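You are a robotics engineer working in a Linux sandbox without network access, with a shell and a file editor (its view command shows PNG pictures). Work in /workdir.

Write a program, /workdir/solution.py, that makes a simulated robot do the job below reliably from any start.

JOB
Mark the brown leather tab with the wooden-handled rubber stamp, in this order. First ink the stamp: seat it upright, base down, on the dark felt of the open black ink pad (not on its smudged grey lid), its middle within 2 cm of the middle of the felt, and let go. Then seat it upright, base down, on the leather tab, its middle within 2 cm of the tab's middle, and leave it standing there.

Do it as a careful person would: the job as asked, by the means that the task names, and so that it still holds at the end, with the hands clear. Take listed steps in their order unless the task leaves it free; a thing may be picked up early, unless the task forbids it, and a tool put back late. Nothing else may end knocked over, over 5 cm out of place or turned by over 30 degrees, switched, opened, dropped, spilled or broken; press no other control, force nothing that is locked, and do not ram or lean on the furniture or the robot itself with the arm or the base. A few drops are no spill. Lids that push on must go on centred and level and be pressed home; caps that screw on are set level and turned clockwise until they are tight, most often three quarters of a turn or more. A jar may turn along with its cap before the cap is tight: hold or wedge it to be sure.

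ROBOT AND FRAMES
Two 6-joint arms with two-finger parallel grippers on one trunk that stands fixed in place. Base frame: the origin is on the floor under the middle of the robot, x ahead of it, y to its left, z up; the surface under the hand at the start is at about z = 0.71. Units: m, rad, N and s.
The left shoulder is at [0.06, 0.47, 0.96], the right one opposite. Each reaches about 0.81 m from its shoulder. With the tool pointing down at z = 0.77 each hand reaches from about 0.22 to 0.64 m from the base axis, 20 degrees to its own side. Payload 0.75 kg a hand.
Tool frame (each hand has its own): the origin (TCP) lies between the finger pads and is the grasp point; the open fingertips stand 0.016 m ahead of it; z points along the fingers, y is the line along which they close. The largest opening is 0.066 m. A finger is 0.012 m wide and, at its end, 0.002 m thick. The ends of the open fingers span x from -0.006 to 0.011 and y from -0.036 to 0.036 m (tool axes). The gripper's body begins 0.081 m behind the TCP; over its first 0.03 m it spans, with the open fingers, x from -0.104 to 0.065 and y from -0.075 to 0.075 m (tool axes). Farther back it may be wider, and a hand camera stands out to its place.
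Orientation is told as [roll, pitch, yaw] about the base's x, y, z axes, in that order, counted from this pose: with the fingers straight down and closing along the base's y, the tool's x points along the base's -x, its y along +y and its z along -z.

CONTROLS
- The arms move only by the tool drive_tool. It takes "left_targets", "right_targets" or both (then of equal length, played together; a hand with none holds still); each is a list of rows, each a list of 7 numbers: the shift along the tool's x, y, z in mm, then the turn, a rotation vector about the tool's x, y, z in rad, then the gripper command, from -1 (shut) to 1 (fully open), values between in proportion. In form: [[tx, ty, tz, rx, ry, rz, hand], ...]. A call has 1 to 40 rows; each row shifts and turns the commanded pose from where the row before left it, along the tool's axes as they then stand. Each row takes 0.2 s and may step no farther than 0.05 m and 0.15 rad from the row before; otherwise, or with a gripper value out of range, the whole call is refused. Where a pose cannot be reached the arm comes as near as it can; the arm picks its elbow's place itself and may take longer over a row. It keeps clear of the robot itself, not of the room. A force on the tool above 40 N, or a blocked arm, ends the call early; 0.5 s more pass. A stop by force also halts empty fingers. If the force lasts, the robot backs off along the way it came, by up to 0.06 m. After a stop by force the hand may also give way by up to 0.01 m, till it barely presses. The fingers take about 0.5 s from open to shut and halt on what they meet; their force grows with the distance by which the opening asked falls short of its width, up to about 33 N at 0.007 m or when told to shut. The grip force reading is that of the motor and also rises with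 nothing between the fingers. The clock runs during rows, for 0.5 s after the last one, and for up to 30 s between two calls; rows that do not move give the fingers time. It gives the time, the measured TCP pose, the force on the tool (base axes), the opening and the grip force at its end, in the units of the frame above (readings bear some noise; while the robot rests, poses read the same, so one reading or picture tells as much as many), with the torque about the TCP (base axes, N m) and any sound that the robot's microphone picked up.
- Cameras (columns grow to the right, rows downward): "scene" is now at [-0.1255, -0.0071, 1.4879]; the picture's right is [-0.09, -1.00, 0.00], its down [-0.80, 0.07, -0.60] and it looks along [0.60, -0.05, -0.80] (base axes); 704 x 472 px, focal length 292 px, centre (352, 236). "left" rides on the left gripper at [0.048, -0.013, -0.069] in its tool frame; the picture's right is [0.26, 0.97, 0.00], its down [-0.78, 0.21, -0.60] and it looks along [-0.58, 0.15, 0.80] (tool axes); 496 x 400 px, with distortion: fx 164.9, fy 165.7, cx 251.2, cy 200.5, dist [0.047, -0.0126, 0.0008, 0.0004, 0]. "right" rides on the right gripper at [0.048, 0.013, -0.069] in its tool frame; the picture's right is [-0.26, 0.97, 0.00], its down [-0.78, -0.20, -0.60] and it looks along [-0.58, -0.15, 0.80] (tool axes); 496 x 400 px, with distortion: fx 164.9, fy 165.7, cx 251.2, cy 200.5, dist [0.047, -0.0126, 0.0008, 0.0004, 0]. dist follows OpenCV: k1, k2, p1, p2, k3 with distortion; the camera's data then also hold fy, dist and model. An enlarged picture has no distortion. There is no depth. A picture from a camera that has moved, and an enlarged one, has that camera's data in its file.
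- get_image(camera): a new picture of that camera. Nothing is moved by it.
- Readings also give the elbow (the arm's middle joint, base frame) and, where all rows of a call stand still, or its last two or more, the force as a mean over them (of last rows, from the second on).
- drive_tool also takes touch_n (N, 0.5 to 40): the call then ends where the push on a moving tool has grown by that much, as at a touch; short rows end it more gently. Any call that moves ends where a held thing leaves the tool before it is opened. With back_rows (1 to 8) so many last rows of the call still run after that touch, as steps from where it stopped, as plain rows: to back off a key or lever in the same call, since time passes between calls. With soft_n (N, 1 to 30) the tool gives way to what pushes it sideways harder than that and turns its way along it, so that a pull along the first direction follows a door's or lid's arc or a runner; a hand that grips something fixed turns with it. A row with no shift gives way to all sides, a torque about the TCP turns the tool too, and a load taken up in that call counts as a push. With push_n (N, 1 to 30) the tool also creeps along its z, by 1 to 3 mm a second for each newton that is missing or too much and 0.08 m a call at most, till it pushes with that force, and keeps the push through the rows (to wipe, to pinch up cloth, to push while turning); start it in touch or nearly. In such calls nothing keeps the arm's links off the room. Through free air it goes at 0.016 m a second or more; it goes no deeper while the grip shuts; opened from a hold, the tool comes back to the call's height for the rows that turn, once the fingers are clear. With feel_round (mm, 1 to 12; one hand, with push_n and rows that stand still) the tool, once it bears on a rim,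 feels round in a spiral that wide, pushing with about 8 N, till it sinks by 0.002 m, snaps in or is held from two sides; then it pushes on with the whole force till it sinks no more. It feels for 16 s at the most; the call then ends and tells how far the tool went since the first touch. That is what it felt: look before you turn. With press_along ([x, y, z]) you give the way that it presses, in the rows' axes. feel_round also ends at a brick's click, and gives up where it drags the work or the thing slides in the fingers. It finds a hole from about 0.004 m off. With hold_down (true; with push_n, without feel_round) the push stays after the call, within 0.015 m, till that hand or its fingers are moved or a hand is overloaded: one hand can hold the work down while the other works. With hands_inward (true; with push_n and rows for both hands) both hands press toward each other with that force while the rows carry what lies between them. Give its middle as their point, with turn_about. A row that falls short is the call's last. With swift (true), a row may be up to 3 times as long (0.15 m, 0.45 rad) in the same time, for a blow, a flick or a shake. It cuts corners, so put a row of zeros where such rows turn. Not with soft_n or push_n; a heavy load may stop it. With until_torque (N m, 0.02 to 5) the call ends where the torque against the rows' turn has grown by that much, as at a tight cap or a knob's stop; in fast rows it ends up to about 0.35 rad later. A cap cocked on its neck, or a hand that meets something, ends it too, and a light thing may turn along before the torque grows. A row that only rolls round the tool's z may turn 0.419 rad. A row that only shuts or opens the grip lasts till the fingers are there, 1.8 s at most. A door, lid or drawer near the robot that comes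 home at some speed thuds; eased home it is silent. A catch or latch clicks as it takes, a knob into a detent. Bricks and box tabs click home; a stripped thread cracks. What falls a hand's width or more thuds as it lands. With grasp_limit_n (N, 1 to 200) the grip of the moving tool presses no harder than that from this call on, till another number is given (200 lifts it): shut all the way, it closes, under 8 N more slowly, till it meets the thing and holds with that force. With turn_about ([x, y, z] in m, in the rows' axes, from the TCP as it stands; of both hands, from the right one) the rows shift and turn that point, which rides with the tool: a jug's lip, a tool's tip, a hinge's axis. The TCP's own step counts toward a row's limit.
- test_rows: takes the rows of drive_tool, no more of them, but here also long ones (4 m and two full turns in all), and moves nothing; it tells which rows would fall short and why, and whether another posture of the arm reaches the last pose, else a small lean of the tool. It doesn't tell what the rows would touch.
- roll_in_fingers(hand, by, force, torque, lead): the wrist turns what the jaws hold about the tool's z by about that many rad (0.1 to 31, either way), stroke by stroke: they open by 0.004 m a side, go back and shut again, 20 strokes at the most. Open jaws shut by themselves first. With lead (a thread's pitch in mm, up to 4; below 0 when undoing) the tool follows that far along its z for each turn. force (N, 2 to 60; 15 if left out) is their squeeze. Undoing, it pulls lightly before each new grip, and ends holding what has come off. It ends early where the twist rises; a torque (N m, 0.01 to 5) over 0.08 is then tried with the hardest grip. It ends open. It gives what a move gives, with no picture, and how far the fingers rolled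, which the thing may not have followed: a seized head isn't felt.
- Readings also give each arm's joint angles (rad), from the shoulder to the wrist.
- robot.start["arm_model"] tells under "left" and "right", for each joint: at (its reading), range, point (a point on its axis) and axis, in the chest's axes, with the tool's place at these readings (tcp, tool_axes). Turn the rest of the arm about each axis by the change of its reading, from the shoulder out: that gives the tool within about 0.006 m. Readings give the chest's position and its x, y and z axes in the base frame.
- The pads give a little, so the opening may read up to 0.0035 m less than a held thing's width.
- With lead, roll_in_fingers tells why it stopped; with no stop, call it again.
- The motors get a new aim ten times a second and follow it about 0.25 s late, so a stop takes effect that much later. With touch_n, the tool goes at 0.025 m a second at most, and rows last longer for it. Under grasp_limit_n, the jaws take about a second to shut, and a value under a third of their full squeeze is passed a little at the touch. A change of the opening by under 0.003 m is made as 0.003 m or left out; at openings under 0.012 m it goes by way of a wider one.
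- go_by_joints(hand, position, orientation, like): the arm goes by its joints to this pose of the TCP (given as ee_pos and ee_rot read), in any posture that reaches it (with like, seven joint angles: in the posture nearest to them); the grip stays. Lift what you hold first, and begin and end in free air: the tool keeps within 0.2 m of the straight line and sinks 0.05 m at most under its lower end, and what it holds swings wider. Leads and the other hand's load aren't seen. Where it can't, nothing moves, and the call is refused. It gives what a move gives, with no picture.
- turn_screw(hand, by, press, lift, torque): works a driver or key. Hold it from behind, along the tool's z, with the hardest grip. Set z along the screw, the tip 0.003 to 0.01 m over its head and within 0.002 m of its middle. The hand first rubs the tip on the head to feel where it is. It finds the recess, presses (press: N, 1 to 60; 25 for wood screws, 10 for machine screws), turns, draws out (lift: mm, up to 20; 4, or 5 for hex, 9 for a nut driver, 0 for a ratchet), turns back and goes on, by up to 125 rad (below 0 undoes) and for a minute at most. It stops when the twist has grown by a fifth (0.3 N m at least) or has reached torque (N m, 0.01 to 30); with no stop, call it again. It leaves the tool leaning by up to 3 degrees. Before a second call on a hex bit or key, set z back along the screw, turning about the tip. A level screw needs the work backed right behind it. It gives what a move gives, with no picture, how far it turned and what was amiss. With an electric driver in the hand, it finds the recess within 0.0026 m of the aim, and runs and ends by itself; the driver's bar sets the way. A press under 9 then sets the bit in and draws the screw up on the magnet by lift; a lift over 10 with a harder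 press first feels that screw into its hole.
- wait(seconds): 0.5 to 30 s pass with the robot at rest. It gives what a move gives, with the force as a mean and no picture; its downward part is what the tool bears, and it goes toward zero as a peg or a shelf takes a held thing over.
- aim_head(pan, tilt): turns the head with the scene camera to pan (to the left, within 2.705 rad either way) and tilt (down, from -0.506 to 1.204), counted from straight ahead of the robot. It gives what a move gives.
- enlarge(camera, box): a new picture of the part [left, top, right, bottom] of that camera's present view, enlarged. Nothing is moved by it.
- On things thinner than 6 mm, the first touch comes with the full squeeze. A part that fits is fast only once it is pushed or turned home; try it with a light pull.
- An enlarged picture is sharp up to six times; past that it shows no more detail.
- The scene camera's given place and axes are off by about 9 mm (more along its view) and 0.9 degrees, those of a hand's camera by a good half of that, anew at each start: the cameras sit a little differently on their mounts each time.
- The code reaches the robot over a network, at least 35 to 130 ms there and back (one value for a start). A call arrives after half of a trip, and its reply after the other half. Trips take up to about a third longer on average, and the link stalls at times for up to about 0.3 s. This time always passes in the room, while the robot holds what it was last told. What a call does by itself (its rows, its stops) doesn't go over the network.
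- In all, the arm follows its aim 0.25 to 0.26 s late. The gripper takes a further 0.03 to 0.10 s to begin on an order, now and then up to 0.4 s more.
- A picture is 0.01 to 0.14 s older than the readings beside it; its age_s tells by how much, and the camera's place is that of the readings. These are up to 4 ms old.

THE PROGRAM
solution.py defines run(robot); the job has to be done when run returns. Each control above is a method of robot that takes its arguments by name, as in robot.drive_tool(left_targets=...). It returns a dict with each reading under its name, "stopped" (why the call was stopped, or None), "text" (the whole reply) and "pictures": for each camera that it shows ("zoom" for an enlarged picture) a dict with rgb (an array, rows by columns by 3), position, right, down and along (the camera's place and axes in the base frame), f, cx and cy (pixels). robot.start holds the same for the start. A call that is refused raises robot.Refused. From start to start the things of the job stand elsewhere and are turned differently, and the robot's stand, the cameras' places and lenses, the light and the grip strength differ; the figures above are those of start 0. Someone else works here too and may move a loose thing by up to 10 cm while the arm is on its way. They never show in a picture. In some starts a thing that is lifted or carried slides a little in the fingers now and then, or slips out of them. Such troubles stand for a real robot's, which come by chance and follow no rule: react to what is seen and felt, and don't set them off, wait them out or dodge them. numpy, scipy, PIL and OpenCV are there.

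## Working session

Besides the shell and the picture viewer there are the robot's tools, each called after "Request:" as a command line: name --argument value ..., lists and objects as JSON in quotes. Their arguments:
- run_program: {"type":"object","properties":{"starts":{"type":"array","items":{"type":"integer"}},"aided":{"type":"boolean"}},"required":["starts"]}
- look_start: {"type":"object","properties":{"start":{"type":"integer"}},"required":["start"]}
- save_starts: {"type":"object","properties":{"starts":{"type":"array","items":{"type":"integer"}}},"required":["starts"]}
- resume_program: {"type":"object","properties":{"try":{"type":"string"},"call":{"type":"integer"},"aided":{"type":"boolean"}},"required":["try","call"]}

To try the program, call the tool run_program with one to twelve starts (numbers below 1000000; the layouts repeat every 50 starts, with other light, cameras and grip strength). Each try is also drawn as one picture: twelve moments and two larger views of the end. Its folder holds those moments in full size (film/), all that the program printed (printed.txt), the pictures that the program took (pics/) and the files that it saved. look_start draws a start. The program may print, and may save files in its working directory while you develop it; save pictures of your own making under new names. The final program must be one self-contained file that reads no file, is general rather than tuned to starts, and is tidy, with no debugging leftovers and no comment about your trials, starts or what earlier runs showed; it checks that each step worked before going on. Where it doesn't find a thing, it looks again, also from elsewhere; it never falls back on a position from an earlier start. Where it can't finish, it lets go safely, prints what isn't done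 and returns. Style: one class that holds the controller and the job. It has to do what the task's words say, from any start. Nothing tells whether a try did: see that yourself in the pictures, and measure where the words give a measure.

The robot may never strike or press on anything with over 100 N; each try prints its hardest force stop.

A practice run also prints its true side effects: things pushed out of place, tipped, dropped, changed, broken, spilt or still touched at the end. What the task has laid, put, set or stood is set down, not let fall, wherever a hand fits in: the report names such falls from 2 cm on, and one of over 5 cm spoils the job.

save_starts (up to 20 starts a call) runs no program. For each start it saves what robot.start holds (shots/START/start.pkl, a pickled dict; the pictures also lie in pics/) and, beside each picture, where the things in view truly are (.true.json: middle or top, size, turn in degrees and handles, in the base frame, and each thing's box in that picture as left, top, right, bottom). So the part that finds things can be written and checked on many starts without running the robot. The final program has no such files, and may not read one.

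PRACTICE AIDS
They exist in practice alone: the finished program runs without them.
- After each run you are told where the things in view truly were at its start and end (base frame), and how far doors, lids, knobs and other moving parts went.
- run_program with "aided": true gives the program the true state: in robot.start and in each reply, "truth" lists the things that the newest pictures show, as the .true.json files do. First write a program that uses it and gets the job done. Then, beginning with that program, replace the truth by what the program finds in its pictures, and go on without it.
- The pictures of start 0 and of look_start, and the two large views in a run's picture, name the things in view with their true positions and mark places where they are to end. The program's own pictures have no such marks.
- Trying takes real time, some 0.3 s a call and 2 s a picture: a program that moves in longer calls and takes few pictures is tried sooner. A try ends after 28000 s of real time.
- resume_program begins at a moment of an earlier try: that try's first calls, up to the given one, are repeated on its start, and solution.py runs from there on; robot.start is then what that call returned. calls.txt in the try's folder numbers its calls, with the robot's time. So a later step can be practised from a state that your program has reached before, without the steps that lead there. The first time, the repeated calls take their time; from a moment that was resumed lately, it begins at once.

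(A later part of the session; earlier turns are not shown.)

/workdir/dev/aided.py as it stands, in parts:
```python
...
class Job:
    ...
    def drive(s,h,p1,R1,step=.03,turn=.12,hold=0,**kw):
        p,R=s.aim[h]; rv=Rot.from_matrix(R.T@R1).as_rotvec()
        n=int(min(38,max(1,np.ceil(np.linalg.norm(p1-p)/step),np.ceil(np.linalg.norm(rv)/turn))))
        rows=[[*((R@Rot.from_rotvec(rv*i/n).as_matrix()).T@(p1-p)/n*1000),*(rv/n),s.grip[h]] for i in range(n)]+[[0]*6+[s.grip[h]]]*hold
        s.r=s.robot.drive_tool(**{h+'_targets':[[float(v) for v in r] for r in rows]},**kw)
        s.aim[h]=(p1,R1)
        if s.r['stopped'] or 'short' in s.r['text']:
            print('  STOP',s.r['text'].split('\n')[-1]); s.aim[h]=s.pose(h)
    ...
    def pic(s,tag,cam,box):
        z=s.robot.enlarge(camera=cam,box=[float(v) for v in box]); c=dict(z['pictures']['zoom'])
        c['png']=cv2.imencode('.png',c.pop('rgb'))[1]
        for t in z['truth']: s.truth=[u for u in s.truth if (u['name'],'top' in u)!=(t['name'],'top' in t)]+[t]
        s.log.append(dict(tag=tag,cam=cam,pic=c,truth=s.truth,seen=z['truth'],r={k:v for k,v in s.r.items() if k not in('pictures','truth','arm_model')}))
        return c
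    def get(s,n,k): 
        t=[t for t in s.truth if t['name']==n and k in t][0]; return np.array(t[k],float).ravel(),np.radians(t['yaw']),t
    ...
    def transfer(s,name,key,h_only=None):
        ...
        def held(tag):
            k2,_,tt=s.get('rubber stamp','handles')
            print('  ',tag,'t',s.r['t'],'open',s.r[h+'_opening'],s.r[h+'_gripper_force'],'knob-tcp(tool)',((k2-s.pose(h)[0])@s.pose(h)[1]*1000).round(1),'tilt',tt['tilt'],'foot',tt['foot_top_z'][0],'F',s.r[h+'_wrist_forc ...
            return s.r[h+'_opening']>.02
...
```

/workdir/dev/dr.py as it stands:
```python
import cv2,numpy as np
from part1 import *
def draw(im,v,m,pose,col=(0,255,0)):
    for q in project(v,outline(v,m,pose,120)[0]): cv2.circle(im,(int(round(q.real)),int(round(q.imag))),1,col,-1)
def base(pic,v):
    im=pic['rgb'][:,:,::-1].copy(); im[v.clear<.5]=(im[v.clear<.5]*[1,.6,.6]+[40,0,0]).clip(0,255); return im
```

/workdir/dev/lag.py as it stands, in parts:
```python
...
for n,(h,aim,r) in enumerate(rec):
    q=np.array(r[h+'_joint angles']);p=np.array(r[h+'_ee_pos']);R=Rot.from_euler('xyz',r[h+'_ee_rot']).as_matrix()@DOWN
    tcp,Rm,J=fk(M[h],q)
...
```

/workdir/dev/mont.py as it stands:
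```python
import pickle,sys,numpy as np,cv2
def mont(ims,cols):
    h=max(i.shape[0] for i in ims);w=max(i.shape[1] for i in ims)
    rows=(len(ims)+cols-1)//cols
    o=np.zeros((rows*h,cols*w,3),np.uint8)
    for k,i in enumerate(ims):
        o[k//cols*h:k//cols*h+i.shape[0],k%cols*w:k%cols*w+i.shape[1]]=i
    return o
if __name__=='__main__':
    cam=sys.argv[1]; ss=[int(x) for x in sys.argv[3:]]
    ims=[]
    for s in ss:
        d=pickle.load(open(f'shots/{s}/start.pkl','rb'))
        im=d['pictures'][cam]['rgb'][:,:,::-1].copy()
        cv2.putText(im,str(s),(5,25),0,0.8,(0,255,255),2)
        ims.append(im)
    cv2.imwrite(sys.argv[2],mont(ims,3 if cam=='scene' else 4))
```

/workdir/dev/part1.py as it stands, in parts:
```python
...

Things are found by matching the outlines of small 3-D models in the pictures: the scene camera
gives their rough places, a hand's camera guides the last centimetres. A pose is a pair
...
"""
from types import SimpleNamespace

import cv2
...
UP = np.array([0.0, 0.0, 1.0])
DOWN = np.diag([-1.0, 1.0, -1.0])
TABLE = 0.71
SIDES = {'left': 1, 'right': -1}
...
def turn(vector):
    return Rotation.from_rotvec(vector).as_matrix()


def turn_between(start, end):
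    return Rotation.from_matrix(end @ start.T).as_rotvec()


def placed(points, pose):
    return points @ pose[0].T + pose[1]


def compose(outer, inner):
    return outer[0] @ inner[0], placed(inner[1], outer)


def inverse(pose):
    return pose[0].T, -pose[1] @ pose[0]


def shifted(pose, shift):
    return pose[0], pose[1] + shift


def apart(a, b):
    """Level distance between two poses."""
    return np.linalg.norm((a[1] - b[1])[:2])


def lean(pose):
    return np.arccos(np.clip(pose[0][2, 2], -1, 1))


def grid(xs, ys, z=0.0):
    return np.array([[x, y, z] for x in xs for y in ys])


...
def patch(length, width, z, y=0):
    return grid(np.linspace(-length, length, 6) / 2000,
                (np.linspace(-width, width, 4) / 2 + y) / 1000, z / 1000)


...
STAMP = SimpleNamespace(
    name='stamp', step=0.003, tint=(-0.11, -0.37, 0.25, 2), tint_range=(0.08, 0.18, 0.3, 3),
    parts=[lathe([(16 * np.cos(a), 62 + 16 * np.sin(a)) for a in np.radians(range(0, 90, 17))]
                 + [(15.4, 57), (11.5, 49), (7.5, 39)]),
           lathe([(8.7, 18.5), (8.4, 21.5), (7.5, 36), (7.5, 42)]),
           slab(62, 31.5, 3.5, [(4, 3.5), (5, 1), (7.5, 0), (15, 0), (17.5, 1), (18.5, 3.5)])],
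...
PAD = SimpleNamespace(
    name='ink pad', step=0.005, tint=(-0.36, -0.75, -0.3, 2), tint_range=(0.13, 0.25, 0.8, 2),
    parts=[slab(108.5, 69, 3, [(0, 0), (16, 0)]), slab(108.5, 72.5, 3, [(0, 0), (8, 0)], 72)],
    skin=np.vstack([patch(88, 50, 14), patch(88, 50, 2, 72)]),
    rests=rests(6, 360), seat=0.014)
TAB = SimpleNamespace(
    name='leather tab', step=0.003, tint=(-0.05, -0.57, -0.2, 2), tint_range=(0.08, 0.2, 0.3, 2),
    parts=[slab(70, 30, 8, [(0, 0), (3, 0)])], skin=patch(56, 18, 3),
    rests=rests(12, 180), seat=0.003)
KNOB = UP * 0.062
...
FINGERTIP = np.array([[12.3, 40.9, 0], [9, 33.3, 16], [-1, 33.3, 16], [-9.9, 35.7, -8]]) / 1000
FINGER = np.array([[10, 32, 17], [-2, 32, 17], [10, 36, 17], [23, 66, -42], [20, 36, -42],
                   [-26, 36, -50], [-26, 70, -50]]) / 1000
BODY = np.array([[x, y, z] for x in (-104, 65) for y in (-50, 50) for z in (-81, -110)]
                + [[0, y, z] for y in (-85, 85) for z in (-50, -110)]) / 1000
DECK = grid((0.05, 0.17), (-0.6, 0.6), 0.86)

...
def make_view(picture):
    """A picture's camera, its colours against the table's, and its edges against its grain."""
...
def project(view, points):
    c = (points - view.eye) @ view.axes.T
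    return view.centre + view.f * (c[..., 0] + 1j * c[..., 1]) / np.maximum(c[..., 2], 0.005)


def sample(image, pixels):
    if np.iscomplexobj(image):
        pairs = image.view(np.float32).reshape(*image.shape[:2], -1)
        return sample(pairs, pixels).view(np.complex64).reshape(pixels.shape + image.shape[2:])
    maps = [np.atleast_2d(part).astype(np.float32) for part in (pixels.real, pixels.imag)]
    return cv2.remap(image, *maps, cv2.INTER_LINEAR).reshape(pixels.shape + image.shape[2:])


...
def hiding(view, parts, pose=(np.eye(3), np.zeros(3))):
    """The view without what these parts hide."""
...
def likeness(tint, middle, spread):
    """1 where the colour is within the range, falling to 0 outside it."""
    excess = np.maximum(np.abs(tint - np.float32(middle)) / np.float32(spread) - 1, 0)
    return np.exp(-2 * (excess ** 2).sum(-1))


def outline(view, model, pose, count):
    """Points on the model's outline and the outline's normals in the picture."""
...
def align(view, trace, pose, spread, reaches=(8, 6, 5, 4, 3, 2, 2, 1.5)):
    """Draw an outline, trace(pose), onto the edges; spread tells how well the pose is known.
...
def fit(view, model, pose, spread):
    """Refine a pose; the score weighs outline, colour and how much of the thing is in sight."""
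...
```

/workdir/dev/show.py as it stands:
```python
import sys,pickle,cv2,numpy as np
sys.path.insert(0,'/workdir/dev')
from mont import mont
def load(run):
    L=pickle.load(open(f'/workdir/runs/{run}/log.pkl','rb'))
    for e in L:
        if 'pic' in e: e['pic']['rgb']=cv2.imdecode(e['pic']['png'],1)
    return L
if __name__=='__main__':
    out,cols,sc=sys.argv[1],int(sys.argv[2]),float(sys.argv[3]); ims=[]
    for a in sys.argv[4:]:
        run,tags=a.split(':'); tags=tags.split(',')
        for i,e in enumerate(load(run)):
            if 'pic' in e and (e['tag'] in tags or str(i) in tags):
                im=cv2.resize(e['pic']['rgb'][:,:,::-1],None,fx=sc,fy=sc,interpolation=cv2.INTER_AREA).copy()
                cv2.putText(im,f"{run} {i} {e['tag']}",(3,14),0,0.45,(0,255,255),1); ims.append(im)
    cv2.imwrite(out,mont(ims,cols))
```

```bash
cd /workdir; python3 - <<'E'
s=open('dev/part1.py').read()
s=s.replace("name='stamp', step=0.003,","name='stamp', step=0.003, yaw_step=12,").replace("name='ink pad', step=0.005,","name='ink pad', step=0.005, yaw_step=6,").replace("name='leather tab', step=0.003,","name='leather tab', step=0.003, yaw_step=12,")
s=s.replace("""                + [[0, y, z] for y in (-85, 85) for z in (-50, -110)]) / 1000""","""                + [[0, y, z] for y in (-85, 85) for z in (-50, -110)]
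                + [[x, y, z] for x, z in ((80, -75), (66, -54)) for y in (-35, 35)]) / 1000""")
s=s.replace("from types import SimpleNamespace\n","from itertools import product\nfrom types import SimpleNamespace\n")
s=s.replace("""def apart(a, b):""",'''def between(start, end, share):
    return (turn(share * turn_between(start[0], end[0])) @ start[0],
            start[1] + share * (end[1] - start[1]))


def apart(a, b):''')
open('dev/part1.py','w').write(s)
E
cat > dev/part2.py <<'E'


def felt_first(found, spread, trust=0.0):
    """The pad looks much the same turned half round: take the way with the felt the darker half."""
    view = found.view
    other = fit(view, PAD, compose(found.pose, (turn(UP * np.pi), np.array([0, 0.0735, 0]))), spread)
    skin = project(view, placed(PAD.skin, found.pose))
    tint = sample(view.tint, skin)
    bare = (likeness(tint, PAD.tint, PAD.tint_range) > 0.5) & (sample(view.clear, skin) > 0.99)
    felt, lid = (half[use] for half, use in zip(np.split(tint[:, 2], 2), np.split(bare, 2)))
    darker = np.median(lid) - np.median(felt) if min(len(felt), len(lid)) >= 3 else 0
    return found if trust + darker + found.score - other.score >= 0 else other


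def fingertip_outline(view, pose):
    points, normals = [], []
    for side in (1, -1):
        corners = placed((FINGERTIP * [1, side, 1])[::side], pose)
        for a, b, count in zip(corners, corners[1:], (12, 6, 12)):
            way = project(view, b) - project(view, a)
            points += list(np.linspace(a, b, count + 4)[2:-2])
            normals += [1j * way / abs(way)] * count
    return np.array(points), np.array(normals)


def camera_offset(view, tool):
    """How far a hand's camera sits from its told place (tool axes), from the open fingertips."""
    points, normals = fingertip_outline(view, tool)
    span = np.arange(-0.02, 0.0201, 0.001)
    shifts = np.array(list(product(span, span[6:-6], span[::2]))) @ tool[0].T
    pixels = project(view, points + shifts[:, None])
    outside, inside = (sample(view.tint[..., 2].copy(), pixels + k * normals) for k in (2.5, -2.5))
    guess = shifted(tool, shifts[np.clip(outside - inside, -0.5, 0.5).mean(1).argmax()])
    pose, match, _ = align(view, lambda at: fingertip_outline(view, at), guess,
                           (0.005,) * 3 + (1e-4,) * 3, (2, 2, 1.5))
    return (tool[1] - pose[1]) @ tool[0], match


# Arm postures

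def attitude(heading, tilt):
    """The fingers down, leaning outward by tilt toward the heading (degrees)."""
    return turn(UP * np.radians(heading)) @ turn([0, -np.radians(tilt), 0]) @ DOWN


def parking(hand):
    return DOWN, np.array([0.36, 0.42 * SIDES[hand], 0.98])


def strain(hand, pose):
    """How awkward a tool pose is for the arm; infinite where it is out of reach or not clear."""
    upper, fore, wrist = 0.306, 0.300, 0.200
    fingers = pose[0][:, 2]
    arm = pose[1] - wrist * fingers - [0.06, 0.47 * SIDES[hand], 0.96]
    reach = np.linalg.norm(arm)
    body = placed(BODY, pose)
    deck_gap = np.maximum(body[:, 0] - 0.165, body[:, 2] - 0.87).min()
    if not 0.15 < reach < 0.597 or deck_gap < 0 or body[:, 2].min() < TABLE + 0.025:
        return np.inf
    outward = arm * [1, 1, 0] / np.hypot(*arm[:2])
    slope = (np.arcsin(arm[2] / reach)
             - np.arccos((reach ** 2 + fore ** 2 - upper ** 2) / (2 * reach * fore)))
    forearm = outward * np.cos(slope) + UP * np.sin(slope)
    hinge = np.cross(forearm, fingers)
    hinge /= np.linalg.norm(hinge) + 1e-9
    cosines = forearm @ fingers, hinge[1] * outward[0] - hinge[0] * outward[1], hinge @ pose[0][:, 1]
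    bend, twist, roll = np.arccos(np.clip(cosines, -1, 1))
    if not 0.3 < bend < 2.05 or twist > 1.6 or roll > 2.6:
        return np.inf
    terms = (reach - 0.53) / 0.04, (0.7 - bend) / 0.25, twist, roll / 1.6, (0.04 - deck_gap) / 0.02
    return (np.maximum(terms, 0) ** 2).sum()


def way_strain(hand, start, end):
    """The strain at the end of a straight move, with that along it and its turn."""
    cost = strain(hand, end)
    if cost < np.inf:
        cost += 0.5 * max(strain(hand, between(start, end, share)) for share in (0.25, 0.5, 0.75))
    return cost + (np.linalg.norm(turn_between(start[0], end[0])) / 2) ** 2


class StampJob:
    """Drives the arms and does the job. A step that fails raises RuntimeError and is begun anew."""

    JOINTS = [0, 1, 3, 4, 5, 6]
    PLAY = np.array([3, 17, 8, 2, 5, 4]) / 1000  # rad by which friction holds a joint behind its aim
    GRIP = np.array([0.001, 0, -0.010])  # the knob in the tool frame, where the fingers cage it
    CARRY = 0.038  # height of the carried stamp over the table
    TOLERANCE = 0.013  # how far from the middle the stamp may be seen to stand
    FOUND = 0.5  # least score of a fit that counts as the thing
    SCENE_SPREAD = (0.01, 0.01, 0.003, 0.02, 0.02, 0.2)
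    HAND_SPREAD = (0.01, 0.01, 0.01, 0.06, 0.06, 0.2)
    ATTEMPTS = 8

    def __init__(self, robot):
        self.robot = robot
        self.reading = robot.start
        self.arms = robot.start['arm_model']
        self.aim = {hand: self.tool(hand)[0] for hand in SIDES}
        self.slack = {hand: np.zeros(6) for hand in SIDES}
        self.grip = {hand: 1.0 for hand in SIDES}
        self.mount = {hand: (np.zeros(3), 0.0) for hand in SIDES}
        self.where = {}
        self.overview = []
        self.load = None

    # Moving

    def tool(self, hand):
        turned = Rotation.from_euler('xyz', self.reading[hand + '_ee_rot']).as_matrix()
        return turned @ DOWN, np.array(self.reading[hand + '_ee_pos'])

    def joints(self, hand):
        return np.array(self.reading[hand + '_joint angles'])[self.JOINTS]

    def jacobian(self, hand):
        arm, link = self.arms[hand], (np.eye(3), np.zeros(3))
        axes, points = [], []
        for i, angle in zip(self.JOINTS, self.joints(hand)):
            axis, point = np.array(arm['axis'][i]), np.array(arm['point'][i])
            axes.append(link[0] @ axis)
            points.append(placed(point, link))
            turned = turn(axis * (angle - arm['at'][i]))
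            link = compose(link, (turned, point - turned @ point))
        return np.c_[np.cross(axes, placed(np.array(arm['tcp']), link) - points), axes].T

    def drive(self, hand, twists, **options):
        """One call of drive_tool; each twist is a shift and a turn in base axes."""
        rows, aim, before = [], self.aim[hand], self.joints(hand)
        for twist in twists:
            rows.append([*(1000 * twist[:3] @ aim).tolist(), *(twist[3:] @ aim).tolist(),
                         self.grip[hand]])
            aim = turn(twist[3:]) @ aim
        self.reading = self.robot.drive_tool(**{hand + '_targets': rows}, **options)
        self.aim[hand] = aim
        moved = self.joints(hand) - before
        self.slack[hand] = np.where(np.abs(moved) > 0.0025, np.sign(moved) * self.PLAY,
                                    self.slack[hand])
        if self.reading['stopped']:
            self.aim[hand], self.slack[hand] = self.tool(hand)[0], np.zeros(6)
        if self.load and self.reading[self.load.hand + '_opening'] < 0.012:
            self.load = None
            raise RuntimeError('the stamp slipped out of the fingers')
        if self.reading['stopped']:
            raise RuntimeError(f"the {hand} arm was stopped: {self.reading['stopped']}")

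    def step(self, hand, goal, stride):
        """Go a short way, first taking up the friction play of the joints that change direction."""
        now, jacobian = self.tool(hand), self.jacobian(hand)
        twist = np.r_[goal[1] - now[1], turn_between(now[0], goal[0])]
        change = np.linalg.solve(jacobian.T @ jacobian + 1e-5 * np.eye(6), jacobian.T @ twist)
        slack = np.where(np.abs(change) > 0.002, np.sign(change) * self.PLAY, self.slack[hand])
        take_up = jacobian @ (slack - self.slack[hand])
        self.slack[hand] = slack
        count = int(max(np.linalg.norm(twist[:3]) / stride, np.linalg.norm(twist[3:]) / 0.13)) + 1
        self.drive(hand, [take_up] + [twist / count] * count)

    def move(self, hand, goal, within=0.004, stride=0.02):
        """Go straight to a tool pose, at stride metres a row, and close in on it by the readings."""
        start = self.tool(hand)
        legs = int(max(np.linalg.norm(goal[1] - start[1]) / (4 * stride),
                       np.linalg.norm(turn_between(start[0], goal[0])) / 0.8)) + 1
        for leg in range(1, legs + 5):
            if np.linalg.norm(goal[1] - self.tool(hand)[1]) < within and \
                    np.linalg.norm(turn_between(self.tool(hand)[0], goal[0])) < 10 * within:
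                return
            waypoint = between(start, goal, min(leg / legs, 1))
            self.step(hand, waypoint, stride)
            if np.linalg.norm(waypoint[1] - self.tool(hand)[1]) > 0.035:
                self.aim[hand] = self.tool(hand)[0]
                raise RuntimeError(f'the {hand} arm did not get where it was sent')

    def set_grip(self, hand, grip):
        self.grip[hand] = grip
        self.drive(hand, [np.zeros(6)])

    def park(self, hand):
        """Open the empty hand and take it up and out to its side."""
        if self.grip[hand] < 1:
            self.set_grip(hand, 1.0)
        now = self.tool(hand)
        if now[1][2] < 0.86:
            self.move(hand, shifted(now, UP * (0.88 - now[1][2])), 0.012, 0.03)
        self.move(hand, parking(hand), 0.02, 0.045)

    # Looking

    def enlarged(self, camera, box):
        reply = self.robot.enlarge(camera=camera, box=[float(edge) for edge in box])
        return make_view(reply['pictures']['zoom'])

    def fingers(self, hand):
        finger = FINGER + [0, (self.reading[hand + '_opening'] - 0.066) / 2, 0]
        return [finger, finger * [1, -1, 1]]

    def look(self, hand):
        """A view from the hand's camera, set right against the fingertips."""
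        view, tool = self.enlarged(hand, (58, 0, 438, 302)), self.tool(hand)
        if self.grip[hand] == 1 and self.mount[hand][1] < 0.8:
            self.mount[hand] = max(self.mount[hand], camera_offset(view, tool), key=lambda m: m[1])
        view.eye += tool[0] @ self.mount[hand][0]
        return hiding(view, self.fingers(hand), tool)

    def scene_tile(self, camera, y):
        """An enlarged view of the table about this y, and the middle of what it shows."""
        middle = np.array([0.40, y, TABLE])
        pixel = project(camera, middle + UP * 0.02)
        rows, columns = camera.clear.shape
        half = 0.32 * camera.f * np.array([1, rows / columns])
        centre = np.clip([pixel.real, pixel.imag], half, [columns, rows] - half)
        return hiding(self.enlarged('scene', [*(centre - half), *(centre + half)]), [DECK]), middle

    def bare(self, view, *models):
        """The view without those of these things whose places are known."""
        for model in models:
            if model.name in self.where:
                view = hiding(view, model.parts, self.where[model.name])
        return view

    def scan(self, model, views, spread):
        """Search whole views for a thing, and note its pose if it is there."""
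        best = SimpleNamespace(score=0)
        for view, middle in views:
            span = np.arange(-0.27, 0.27, model.step)
            spots = grid(span, span) + middle
            if model is STAMP and PAD.name in self.where:
                on_pad = np.abs(placed(spots, inverse(self.where[PAD.name]))[:, :2]) < [0.054, 0.035]
                spots[on_pad.all(1), 2] += PAD.seat
            view = self.bare(view, STAMP) if model is TAB else view
            best = max(best, search(view, model, model.rests, spots, spread), key=lambda f: f.score)
        if best.score > model.found:
            self.where[model.name] = (felt_first(best, spread) if model is PAD else best).pose

    def survey(self, needed):
        """Find the things afresh with the hands out of the way; look round for any that is needed."""
        for hand in SIDES:
            self.park(hand)
        camera = make_view(self.robot.get_image(camera='scene')['pictures']['scene'])
        self.overview = [self.scene_tile(camera, y) for y in (0.2, -0.2)]
        self.where = {}
        for model in (PAD, STAMP, TAB):
            self.scan(model, self.overview, self.SCENE_SPREAD)
        for x, y in product((0.33, 0.45), (0.1, -0.1, 0.35, -0.35)):
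            missing = [model for model in needed if model.name not in self.where]
            if not missing:
                return
            hand = 'left' if y > 0 else 'right'
            self.move(hand, (DOWN, np.array([x, y, 0.92])), 0.02, 0.045)
            views = [(self.look(hand), np.array([x, y, TABLE]))]
            for model in missing:
                self.scan(model, views, self.HAND_SPREAD)
            self.park(hand)

    def track(self, view, model):
        """Find a thing in a hand's view, near its noted pose or else farther off; note the new one."""
        turned, place = self.where[model.name]
        middle = place + turned @ model.skin.mean(0) * [1, 1, 0]
        best = SimpleNamespace(score=0)
        for radius, turns in ((0.036, 1), (0.14, 180 // model.yaw_step)):
            span = np.arange(-radius, radius, model.step)
            poses = [(turn(UP * np.radians(k * model.yaw_step)) @ turned, UP * lift)
                     for k in range(-turns, turns + 1) for lift in (-0.008, 0, 0.008)]
            found = search(view, model, poses, grid(span, span) + middle, self.HAND_SPREAD)
            best = max(best, found, key=lambda f: f.score)
            if best.score > model.found + 0.1:
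                break
        if best.score <= model.found:
            return False
        if model is PAD:
            best = felt_first(best, self.HAND_SPREAD, 0.15 * (apart(best.pose, (turned, place)) < 0.04))
        self.where[model.name] = best.pose
        return True

    def look_past_load(self):
        """Measure how the stamp now sits in the fingers; give the view of what lies beyond it."""
        view, tool = self.look(self.load.hand), self.tool(self.load.hand)
        stamp = compose(tool, self.load.pose)
        knob, fits = placed(KNOB, stamp), []
        for slide, swing in product((0, 0.006, 0.012, 0.018), (0, -0.2, 0.2)):
            turned = turn(tool[0][:, 1] * swing) @ stamp[0]
            guess = turned, knob - turned @ KNOB - UP * slide
            fits.append(fit(view, STAMP, guess, self.HAND_SPREAD))
        best = max(fits, key=lambda f: f.score)
        if best.score > 0.4:
            self.load.pose = compose(inverse(tool), best.pose)
        return hiding(view, STAMP.parts, compose(tool, self.load.pose))

    def clutter(self, points, *others):
        """The share of these table points that did not look like bare table, bar the others."""
        share = 0
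        for view, _ in self.overview:
            pixels = project(view, points * [1, 1, 0] + UP * TABLE)
            wood = likeness(sample(view.tint, pixels), (-0.04, -0.1, 0, 2), (0.13, 0.3, 0.6, 2.5))
            share = max(share, np.mean((1 - wood) * sample(view.clear, pixels)))
        return share

    # Planning

    def seats(self, target):
        """The two poses in which the stamp stands squarely on the middle of the target."""
        return [compose(self.where[target.name], (turn(UP * yaw), UP * target.seat))
                for yaw in (0, np.pi)]

    def grip_pose(self, turned, standoff=0.0):
        knob = placed(KNOB, self.where[STAMP.name])
        return turned, knob - turned @ (self.GRIP + UP * standoff)

    def choose_grip(self, seats, kept=None):
        """The hand and tool attitude that take the stamp to one of the seats most easily, or None."""
        stamp, options = self.where[STAMP.name], []
        for choice in product(SIDES, range(-150, 151, 15), range(0, 57, 8)):
            hand, heading, tilt = choice
            turned = attitude(heading, tilt)
            grip = self.grip_pose(turned)
            cost = strain(hand, grip)
            if cost == np.inf:
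                continue
            cost += 0.5 * way_strain(hand, parking(hand), self.grip_pose(turned, 0.08))
            cost += (tilt / 17) ** 2 - 2 * (kept is not None and choice == kept.choice)
            cost += 6 * self.clutter(placed(grid((-0.015, 0, 0.015), (-0.05, -0.04, 0.04, 0.05)), grip))
            held = compose(inverse(stamp), grip)
            for seat in seats:
                place = compose(seat, held)
                way = way_strain(hand, shifted(grip, UP * self.CARRY), shifted(place, UP * self.CARRY))
                options.append(SimpleNamespace(cost=cost + way + 0.5 * strain(hand, place), hand=hand,
                                               choice=choice, turned=turned, seat=seat))
        return min((o for o in options if o.cost < np.inf), key=lambda o: o.cost, default=None)

    def plan(self, target, kept=None):
        """A grip that serves for the target, else one for a free spot that both hands reach."""
        for model in (STAMP, target):
            if model.name not in self.where:
                raise RuntimeError(f'the {model.name} was not found')
        plan = self.choose_grip(self.seats(target), kept)
        if plan:
            plan.direct = True
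            return plan
        raise RuntimeError(f'no hand can take the stamp to the {target.name}')

    # The job

    def pick_up(self, target):
        """Home in on the knob by the hand's camera, grip it and lift the stamp."""
        plan = self.plan(target)
        for _ in range(4):
            self.move(plan.hand, self.grip_pose(plan.turned, 0.08), 0.008, 0.04)
            if not self.track(self.look(plan.hand), STAMP):
                raise RuntimeError('the stamp is no longer where it was seen')
            hover, old, plan = self.tool(plan.hand), plan, self.plan(target, plan)
            if plan.hand != old.hand:
                self.park(old.hand)
            elif plan.choice == old.choice and apart(hover, self.grip_pose(plan.turned, 0.08)) < 0.04:
                break
        hand = plan.hand
        for standoff in (0.035, 0, 0, 0, 0):
            before = self.where[STAMP.name]
            self.move(hand, self.grip_pose(plan.turned, standoff), 0.002 if standoff == 0 else 0.004,
                      0.015)
            if not self.track(self.look(hand), STAMP) or apart(before, self.where[STAMP.name]) > 0.02:
                raise RuntimeError('the stamp moved as the hand came down')
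            held = compose(inverse(self.tool(hand)), self.where[STAMP.name])
            miss = placed(KNOB, held) - self.GRIP
            if (np.abs(miss) < [0.003, 0.0025, 0.0035]).all():
                break
        if np.abs(miss).max() > 0.007:
            raise RuntimeError('the fingers could not be set round the knob')
        self.set_grip(hand, -1.0)
        if not 0.02 < self.reading[hand + '_opening'] < 0.035:
            raise RuntimeError('the fingers did not close on the knob')
        self.load = SimpleNamespace(hand=hand, pose=shifted(held, [0, -miss[1], 0]),
                                    home=self.where[STAMP.name])
        lift = max(TABLE + self.CARRY - self.load.home[1][2], 0.025)
        self.move(hand, shifted(self.tool(hand), UP * lift), 0.005, 0.012)
        self.look_past_load()
        return plan

    def holding_at(self, seat, height):
        """The tool pose that holds the stamp this far over a seat."""
        return compose(shifted(seat, UP * height), inverse(self.load.pose))

    def viewpoint(self, target, goal, view):
        """A tool pose near the goal from which the fingers and the stamp hide little of the target."""
        tool, options = self.tool(self.load.hand), []
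        shifts = [np.zeros(3)] + [turn(UP * a) @ [r, 0, 0] for r in (0.03, 0.06)
                                  for a in np.arange(8) * np.pi / 4]
        for shift in shifts:
            pose = shifted(goal, shift)
            seen_as = compose(tool, compose(inverse(pose), self.where[target.name]))
            rim = project(view, outline(view, target, seen_as, 60)[0])
            under = placed(patch(90, 60, 0), compose(pose, self.load.pose))
            options.append((8 * (1 - sample(view.clear, rim).mean()) + 15 * np.linalg.norm(shift)
                            + 0.3 * strain(self.load.hand, pose) + 6 * self.clutter(under), len(options)))
        return shifted(goal, shifts[min(options)[1]])

    def bring_over(self, target):
        """Carry the stamp over the target, following it if it has been moved; give the seat."""
        hand, height = self.load.hand, self.CARRY - target.seat
        view = self.look_past_load()
        for _ in range(4):
            expected = self.where[target.name]
            self.move(hand, self.viewpoint(target, self.holding_at(self.easiest_seat(target), height),
                                           view), 0.005)
            view = self.look_past_load()
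            if not self.track(view, target):
                raise RuntimeError(f'the {target.name} is no longer where it was seen')
            if apart(expected, self.where[target.name]) > 0.03:
                continue
            seat = self.easiest_seat(target)
            self.move(hand, self.holding_at(seat, height - 0.008), 0.004, 0.015)
            view, expected = self.look_past_load(), self.where[target.name]
            self.track(view, target)
            if apart(expected, self.where[target.name]) < 0.012:
                return self.easiest_seat(target)
        raise RuntimeError(f'the {target.name} does not stay in its place')

    def easiest_seat(self, target):
        hand, seats = self.load.hand, self.seats(target)
        costs = [way_strain(hand, self.tool(hand), self.holding_at(seat, 0.02)) for seat in seats]
        if min(costs) == np.inf:
            raise RuntimeError(f'the {target.name} is out of reach with this grip')
        return seats[np.argmin(costs)]

    def set_down(self, seat):
        """Lower the stamp until it bears on the seat, let go and draw the hand back."""
        hand = self.load.hand
        self.move(hand, self.holding_at(seat, 0.010), 0.003, 0.012)
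        for force in (4, 7):
            self.drive(hand, [np.zeros(6)] * 12, push_n=force,
                       press_along=(-UP @ self.aim[hand]).tolist())
            self.look_past_load()
            if compose(self.tool(hand), self.load.pose)[1][2] < seat[1][2] + 0.006:
                break
        self.where[STAMP.name], self.load = compose(self.tool(hand), self.load.pose), None
        for grip in (0.15, 1.0):
            self.set_grip(hand, grip)
        now = self.tool(hand)
        self.move(hand, shifted(now, -0.06 * now[0][:, 2]), 0.008)

    def transfer(self, target):
        """Pick the stamp up and stand it on the target; tell whether it was seen to get there."""
        plan = self.pick_up(target)
        seat = self.bring_over(target)
        self.set_down(seat)
        if not self.track(self.look(plan.hand), STAMP):
            raise RuntimeError('the stamp is not standing where it was put')
        return apart(self.where[STAMP.name], seat) < self.TOLERANCE

    def stands_on(self, target):
        """Whether the last survey shows the stamp upright on the target; it may cover the tab."""
        stamp, place = self.where.get(STAMP.name), self.where.get(target.name)
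        if stamp is None or lean(stamp) > 0.15:
            return False
        return target is TAB if place is None else apart(stamp, place) < self.TOLERANCE

    def put_back(self):
        """Stand a stamp that is still held where it was taken from."""
        if self.load:
            self.move(self.load.hand, self.holding_at(self.load.home, 0.03), 0.005)
            self.set_down(self.load.home)

    def seat_on(self, target):
        for _ in range(self.ATTEMPTS):
            seated = False
            try:
                try:
                    seated = self.transfer(target)
                except (RuntimeError, self.robot.Refused) as trouble:
                    print(f'Starting the step again: {trouble}.')
                    self.put_back()
                self.survey([STAMP] if seated and target is TAB else [STAMP, target])
            except (RuntimeError, self.robot.Refused) as trouble:
                print(f'Starting the step again: {trouble}.')
                continue
            if seated and self.stands_on(target):
                return True
        return False

    def run(self):
        self.robot.aim_head(pan=0.0, tilt=0.97)
        self.survey([STAMP, PAD, TAB])
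        if not self.seat_on(PAD):
            print('Not done: the stamp is not inked and the tab is not marked.')
        elif not self.seat_on(TAB):
            print('Not done: the stamp is inked, but it does not stand on the tab.')
        else:
            print('Done: the stamp is inked and stands on the tab.')


def run(robot):
    StampJob(robot).run()
E
python3 - <<'E'
s=open('/workdir/dev/part1.py').read()
s=s.replace("yaw_step=12, tint=(-0.11","yaw_step=12, found=0.45,\n    tint=(-0.11").replace("yaw_step=6, tint","yaw_step=6, found=0.5,\n    tint").replace("yaw_step=12, tint=(-0.05","yaw_step=12, found=0.6,\n    tint=(-0.05")
open('/workdir/dev/job.py','w').write(s+open('/workdir/dev/part2.py').read())
E
rm dev/part1.py dev/part2.py; sed -i 's/from part1/from job/' dev/dr.py dev/ev1.py
cat > dev/hook.py <<'E'


# ---- development hook: logs pictures, fits and (when aided) the truth ----
import pickle, time, traceback
_LOG=[]; _T={'truth':[]}; _F=open('trace.txt','w')
def _say(*a): print(*a,file=_F,flush=True)
def _true(name,key):
    t=[t for t in _T['truth'] if t['name']==name and key in t]
    return t[0] if t else None
_KEY={'stamp':('rubber stamp','handles'),'ink pad':('ink pad','top'),'leather tab':('leather tab','centre')}
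class _Robot:
    def __init__(s,r): s._r=r; s.Refused=r.Refused; s.start=r.start; s.n=0
    def __getattr__(s,k):
        f=getattr(s._r,k)
        def g(**kw):
            z=f(**kw); s.n+=1
            for t in z.get('truth') or []:
                old=[u for u in _T['truth'] if (u['name'],'top' in u)==(t['name'],'top' in t)]
                if old and 'centre' in t and t['name'] in('ink pad','leather tab') and np.linalg.norm(np.array(t['centre'])-old[0]['centre'])>.004: _say('TRUE MOVE',t['name'],old[0]['centre'],t['centre'],old[0]['yaw'],t['yaw'])
                _T['truth']=[u for u in _T['truth'] if u not in old]+[t]
            if k=='enlarge':
                c=dict(z['pictures']['zoom']); c['png']=cv2.imencode('.png',c.pop('rgb'))[1]
                _LOG.append(dict(tag=sys._getframe(3).f_code.co_name,cam=kw['camera'],pic=c,truth=_T['truth'],seen=z.get('truth'),call=s.n,fits=[],mount=dict(_J.mount),where=dict(_J.where),load=_J.load and dict(vars(_J.load)),
                    r={a:b for a,b in _J.reading.items() if a not in('pictures','truth','arm_model')}))
            if k=='drive_tool' and (z['stopped'] or 'short' in z['text']): _say('  STOP',s.n,z['stopped'],z['text'].split('\n')[-1][:300])
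            return z
        return g
import sys
def _err(m,pose):
    t=_true(*_KEY[m.name])
    if not t: return ''
    q=placed(KNOB,pose) if m is STAMP else pose[1]+UP*m.seat
    return 'err %s yaw %.0f lean %.0f/%s'%(((q-np.array(t[_KEY[m.name][1]]).ravel())*1000).round(),(np.degrees(np.arctan2(pose[0][1,0],pose[0][0,0]))-t['yaw']+90)%180-90,np.degrees(lean(pose)),t.get('tilt'))
_search=search
def search(view,model,poses,spots,spread,**kw):
    t0=time.time(); f=_search(view,model,poses,spots,spread,**kw)
    if f.score>0:
        _LOG[-1]['fits'].append((model.name,f.pose,f.score))
        if f.score>.35 or len(spots)<10000: _say('    pic',len(_LOG)-1,model.name,len(poses),'%.2f v%.1f'%(f.score,f.visible),(f.pose[1]*1000).round(),_err(model,f.pose),'%.1fs'%(time.time()-t0))
    return f
class _Job(StampJob):
    def move(s,hand,goal,*a,**k):
        n=s.robot.n; r=super().move(hand,goal,*a,**k)
        _say('  move',sys._getframe(1).f_code.co_name,hand[0],s.robot.n-n,'calls, off',((s.tool(hand)[1]-goal[1])*1000).round(1),'call',s.robot.n) if s.robot.n>n and sys._getframe(1).f_code.co_name!='park' else 0
        return r
    def plan(s,*a):
        t0=time.time(); p=super().plan(*a); _say('plan',p.choice,'%.1f'%p.cost,'direct',p.direct,'%.1fs'%(time.time()-t0),'t',s.reading['t']); return p
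    def look_past_load(s):
        v=super().look_past_load(); h=s.load.hand; t=_true('rubber stamp','handles'); P=compose(s.tool(h),s.load.pose)
        f=fit(hiding(SimpleNamespace(**{**vars(v),'clear':np.ones_like(v.clear)}),s.fingers(h),s.tool(h)),STAMP,P,s.HAND_SPREAD); _LOG[-1]['fits'].append(('stamp',P,f.score))
        _say('    pic',len(_LOG)-1,'held %.2f v%.1f'%(f.score,f.visible),(placed(KNOB,s.load.pose)*1000).round(1),'open',s.reading[h+'_opening'],s.reading[h+'_gripper_force'],'foot %.3f'%P[1][2],t and t['foot_top_z'][0],_err(STAMP,P),'Fz',s.reading[h+'_wrist_force'][2])
        return v
    def stands_on(s,target):
        r=super().stands_on(target); a,b=_true('rubber stamp','handles'),_true(*_KEY[target.name])
        o='' if not(a and b) else 'TRUE off %s yaw %.0f tilt %s'%(((np.ravel(a['handles'])-np.ravel(b[_KEY[target.name][1]]))[:2]*1000).round(),(a['yaw']-b['yaw']+90)%180-90,a['tilt'])
        _say('RESULT',target.name,r,o,'t',s.reading['t'],'mount',{h[0]:((m[0]*1000).round(1),round(float(m[1]),2)) for h,m in s.mount.items()}); return r
def run(robot):
    global _J
    np.set_printoptions(suppress=True,linewidth=200)
    r=_Robot(robot); _T['truth']=robot.start.get('truth') or []
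    _J=_Job(r)
    try: _J.run()
    except Exception: _say(traceback.format_exc()); raise
    finally: pickle.dump(_LOG,open('log.pkl','wb'))
E
cat > dev/t.py <<'E'
import sys,time; sys.path.insert(0,'dev')
from show import load,mont
from dr import *
np.set_printoptions(precision=1,suppress=True,linewidth=200)
def tool(r,h): return Rotation.from_euler('xyz',r[h+'_ee_rot']).as_matrix()@DOWN,np.array(r[h+'_ee_pos'])
ims=[]
for s in range(6):
    L=load(f'005_start{s}'); off={}
    for e in L:
        h=e['cam']
        if e['tag'] not in('far','near','at','after','over'): continue
        v=make_view(e['pic']); T=tool(e['r'],h)
        if e['tag']!='over':
            t0=time.time(); o,m=camera_offset(v,T); off[h]=o
            if e['tag'] in('far','at'): print(s,h,e['tag'],(T[0].T@(v.eye-T[1])+o)*1000,'%.2f %.1fs'%(m,time.time()-t0))
        if e['tag'] in('far','over') and len(ims)<12:
            v.eye+=T[0]@off[h]; F=FINGER+[0,(e['r'][h+'_opening']-.066)/2,0]; v=hiding(v,[F,F*[1,-1,1]],T); ims.append(cv2.resize(base(e['pic'],v),None,fx=.75,fy=.75))
cv2.imwrite('dev/m1.png',mont(ims,4))
E
OMP_NUM_THREADS=1 python3 dev/t.py
```

```text
0 right far [ 42.8  12.8 -68.1] 0.85 0.2s
0 right at [ 42.8  12.7 -68.1] 0.86 0.1s
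0 right far [ 42.8  12.9 -68. ] 0.91 0.1s
0 right at [ 42.8  12.9 -68. ] 0.87 0.1s
1 left far [ 47.6 -14.7 -70.2] 0.76 0.1s
1 left at [ 47.4 -14.8 -70.2] 0.89 0.1s
2 left far [ 45.1 -13.3 -75.4] 0.82 0.1s
2 left at [ 45.2 -13.3 -75.3] 0.83 0.1s
2 right far [ 46.8   8.5 -71.7] 0.93 0.1s
2 right at [ 46.7   8.5 -71.8] 0.82 0.1s
3 right far [ 45.4  12.4 -69.4] 0.91 0.1s
3 right at [ 45.5  12.5 -69.2] 0.84 0.1s
3 right far [ 45.6  12.8 -69.4] 0.88 0.1s
3 right at [ 45.7  12.6 -69.1] 0.83 0.1s
4 left far [ 42.   -9.8 -66.3] 0.88 0.1s
4 left at [ 42.1  -9.7 -66.5] 0.83 0.1s
4 right far [ 45.7  13.7 -75.1] 0.93 0.1s
4 right at [ 45.8  13.7 -74.9] 0.92 0.1s
5 left far [ 38.9 -15.9 -57.7] 0.91 0.1s
5 left at [ 39.  -15.8 -57.8] 0.94 0.1s
5 right far [ 49.1  14.7 -62.3] 0.91 0.1s
5 right at [ 49.1  14.8 -62.2] 0.92 0.1s
```

View /workdir/dev/m1.png

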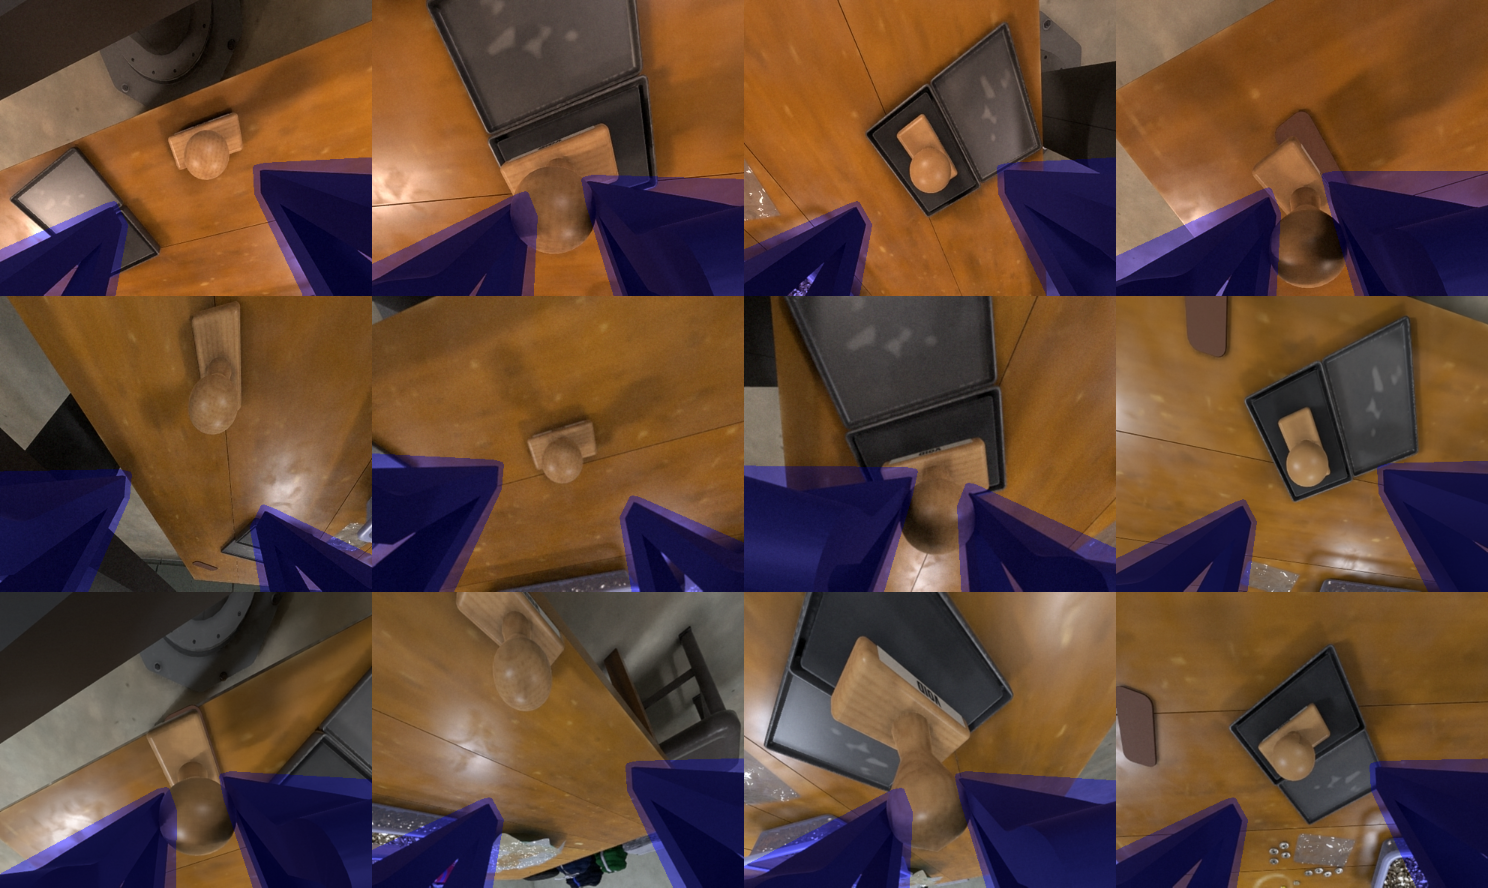

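```bash
cd /workdir; python3 - <<'E'
s=open('dev/job.py').read()
a=s.index("FINGER = np.array("); b=s.index("BODY = np.array(")
s=s[:a]+"FINGER = np.array([[9, 33, 16], [-1, 33, 16], [21, 60, -42], [-26, 38, -50], [-26, 70, -50]]) / 1000\n"+s[b:]
open('dev/job.py','w').write(s)
E
cat > dev/build.sh <<'E'
cd /workdir; cat dev/job.py dev/hook.py > solution.py; python3 -m py_compile solution.py
E
sh dev/build.sh
cat > dev/view.py <<'E'
import sys; sys.path.insert(0,'/workdir/dev')
from show import load,mont
from dr import *
M={m.name:m for m in(STAMP,PAD,TAB)}; COL={'stamp':(255,255,0),'ink pad':(0,255,0),'leather tab':(0,0,255)}
def tool(r,h): return Rotation.from_euler('xyz',r[h+'_ee_rot']).as_matrix()@DOWN,np.array(r[h+'_ee_pos'])
def getview(e,mount=None):
    v=make_view(e['pic']); h=e['cam']
    if h=='scene': return hiding(v,[DECK])
    T=tool(e['r'],h); v.eye+=T[0]@(mount or e['mount'])[h][0]; F=FINGER+[0,(e['r'][h+'_opening']-.066)/2,0]
    return hiding(v,[F,F*[1,-1,1]],T)
if __name__=='__main__':
    cols,sc=int(sys.argv[1]),float(sys.argv[2]); ims=[]
    for a in sys.argv[3:]:
        run,idx=a.split(':'); L=load(run); I=[]
        for k in idx.split(','):
            I+=list(range(int(k.split('-')[0]),int(k.split('-')[-1])+1))
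        for i in I:
            if i>=len(L): continue
            e=L[i]; v=getview(e,L[min(i+1,len(L)-1)]['mount']); im=e['pic']['rgb'][:,:,::-1].copy()
            for n,pose,s in e['fits']:
                if s>.3:
                    draw(im,v,M[n],pose,COL[n]); q=project(v,pose[1]); cv2.putText(im,'%.2f'%s,(int(np.clip(q.real+30,0,440)),int(np.clip(q.imag,20,380))),0,.6,COL[n],2)
            im=cv2.resize(im,None,fx=sc*496/im.shape[1],fy=sc*496/im.shape[1],interpolation=cv2.INTER_AREA); cv2.putText(im,f"{run} {i}",(3,14),0,0.45,(0,255,255),1)
            H=int(round(394*sc)); im=np.pad(im,((0,max(0,H-im.shape[0])),(0,0),(0,0)))[:H]; ims.append(im)
    cv2.imwrite('/workdir/dev/m1.png',mont(ims,cols))
E
```

```text
(no output)
```

Request:
run_program --starts '[0]' --aided true

```text
start 0: the program ran to its end; ended at 103 s after 80 calls; force stops 0; side effects: none; picture: runs/007_start0/film.png
truly, at the start (base frame, m): rubber stamp middle [0.249, 0.053, 0.749], turned -90.0 degrees; ink pad top [0.331, -0.097, 0.724], turned 103.0 degrees; middle of the leather tab top [0.3, -0.318, 0.713], turned -76.0 degrees; leather tab middle [0.3, -0.318, 0.712], turned -166.0 degrees; ink pad middle [0.296, -0.105, 0.718], turned 103.0 degrees; snap tray middle [0.582, 0.074, 0.734], turned -90.0 degrees; zip bag middle [0.546, -0.141, 0.711], its own corners [[0.508, -0.179, 0.711], [0.566, -0.191, 0.711], [0.584, -0.108, 0.711], [0.525, -0.095, 0.711]], 100% lying open; zip bag middle [0.587, 0.274, 0.742], its own corners [[0.593, 0.336, 0.738], [0.532, 0.304, 0.746], [0.578, 0.215, 0.739], [0.64, 0.249, 0.745]], 100% lying open; zip bag middle [0.564, 0.31, 0.741], its own corners [[0.513, 0.357, 0.749], [0.507, 0.272, 0.732], [0.611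, 0.263, 0.747], [0.617, 0.348, 0.739]], 100% lying open
truly, at the end (base frame, m): rubber stamp middle [0.296, -0.325, 0.752], turned -166.0 degrees; ink pad top [0.331, -0.097, 0.724], turned 103.0 degrees; middle of the leather tab top [0.3, -0.318, 0.713], turned -76.0 degrees; zip bag middle [0.526, 0.373, 0.741], its own corners [[0.582, 0.384, 0.737], [0.532, 0.432, 0.746], [0.47, 0.365, 0.746], [0.524, 0.319, 0.746]], 100% lying open; leather tab middle [0.3, -0.318, 0.712], turned -166.0 degrees; zip bag middle [0.552, 0.376, 0.742], its own corners [[0.542, 0.314, 0.743], [0.605, 0.342, 0.744], [0.563, 0.436, 0.741], [0.501, 0.403, 0.751]], 100% lying open; zip bag middle [0.557, 0.454, 0.738], its own corners [[0.559, 0.393, 0.736], [0.615, 0.434, 0.738], [0.558, 0.51, 0.725], [0.503, 0.466, 0.724]], 97% lying open; zip bag middle [0.565, 0.425, 0.742], its own corners [[0.59, 0.364, 0.739], [0.63, 0.433, 0.74], [0.542, 0.483, 0.751], [0.505, 0.414, 0.751]], 100% lying open; zip bag middle [0.564, 0.31, 0.741], its own corners [[0.513, 0.357, 0.749], [0.507, 0.272, 0.732], [0.611, 0.263, 0.747], [0.617, 0.348, 0.739]], 100% lying open; zip bag middle [0.6, 0.395, 0.74], its own corners [[0.603, 0.328, 0.738], [0.665, 0.38, 0.74], [0.599, 0.459, 0.747], [0.539, 0.405, 0.741]], 100% lying open; zip bag middle [0.621, 0.451, 0.743], its own corners [[0.582, 0.492, 0.748], [0.569, 0.433, 0.743], [0.657, 0.412, 0.743], [0.67, 0.471, 0.738]], 100% lying open; bag wad middle [0.604, 0.414, 0.726], turned -87.0 degrees; zip bag middle [0.587, 0.274, 0.742], its own corners [[0.593, 0.336, 0.738], [0.532, 0.304, 0.746], [0.578, 0.215, 0.739], [0.64, 0.249, 0.745]], 100% lying open; bag wad middle [0.604, 0.336, 0.726], turned -93.0 degrees; zip bag middle [0.636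, 0.475, 0.738], its own corners [[0.609, 0.42, 0.738], [0.678, 0.43, 0.734], [0.665, 0.527, 0.744], [0.596, 0.518, 0.738]], 100% lying open; zip bag middle [0.65, 0.39, 0.741], its own corners [[0.65, 0.453, 0.737], [0.591, 0.413, 0.744], [0.647, 0.33, 0.737], [0.706, 0.37, 0.748]], 100% lying open
Done: the stamp is inked and stands on the tab.
```

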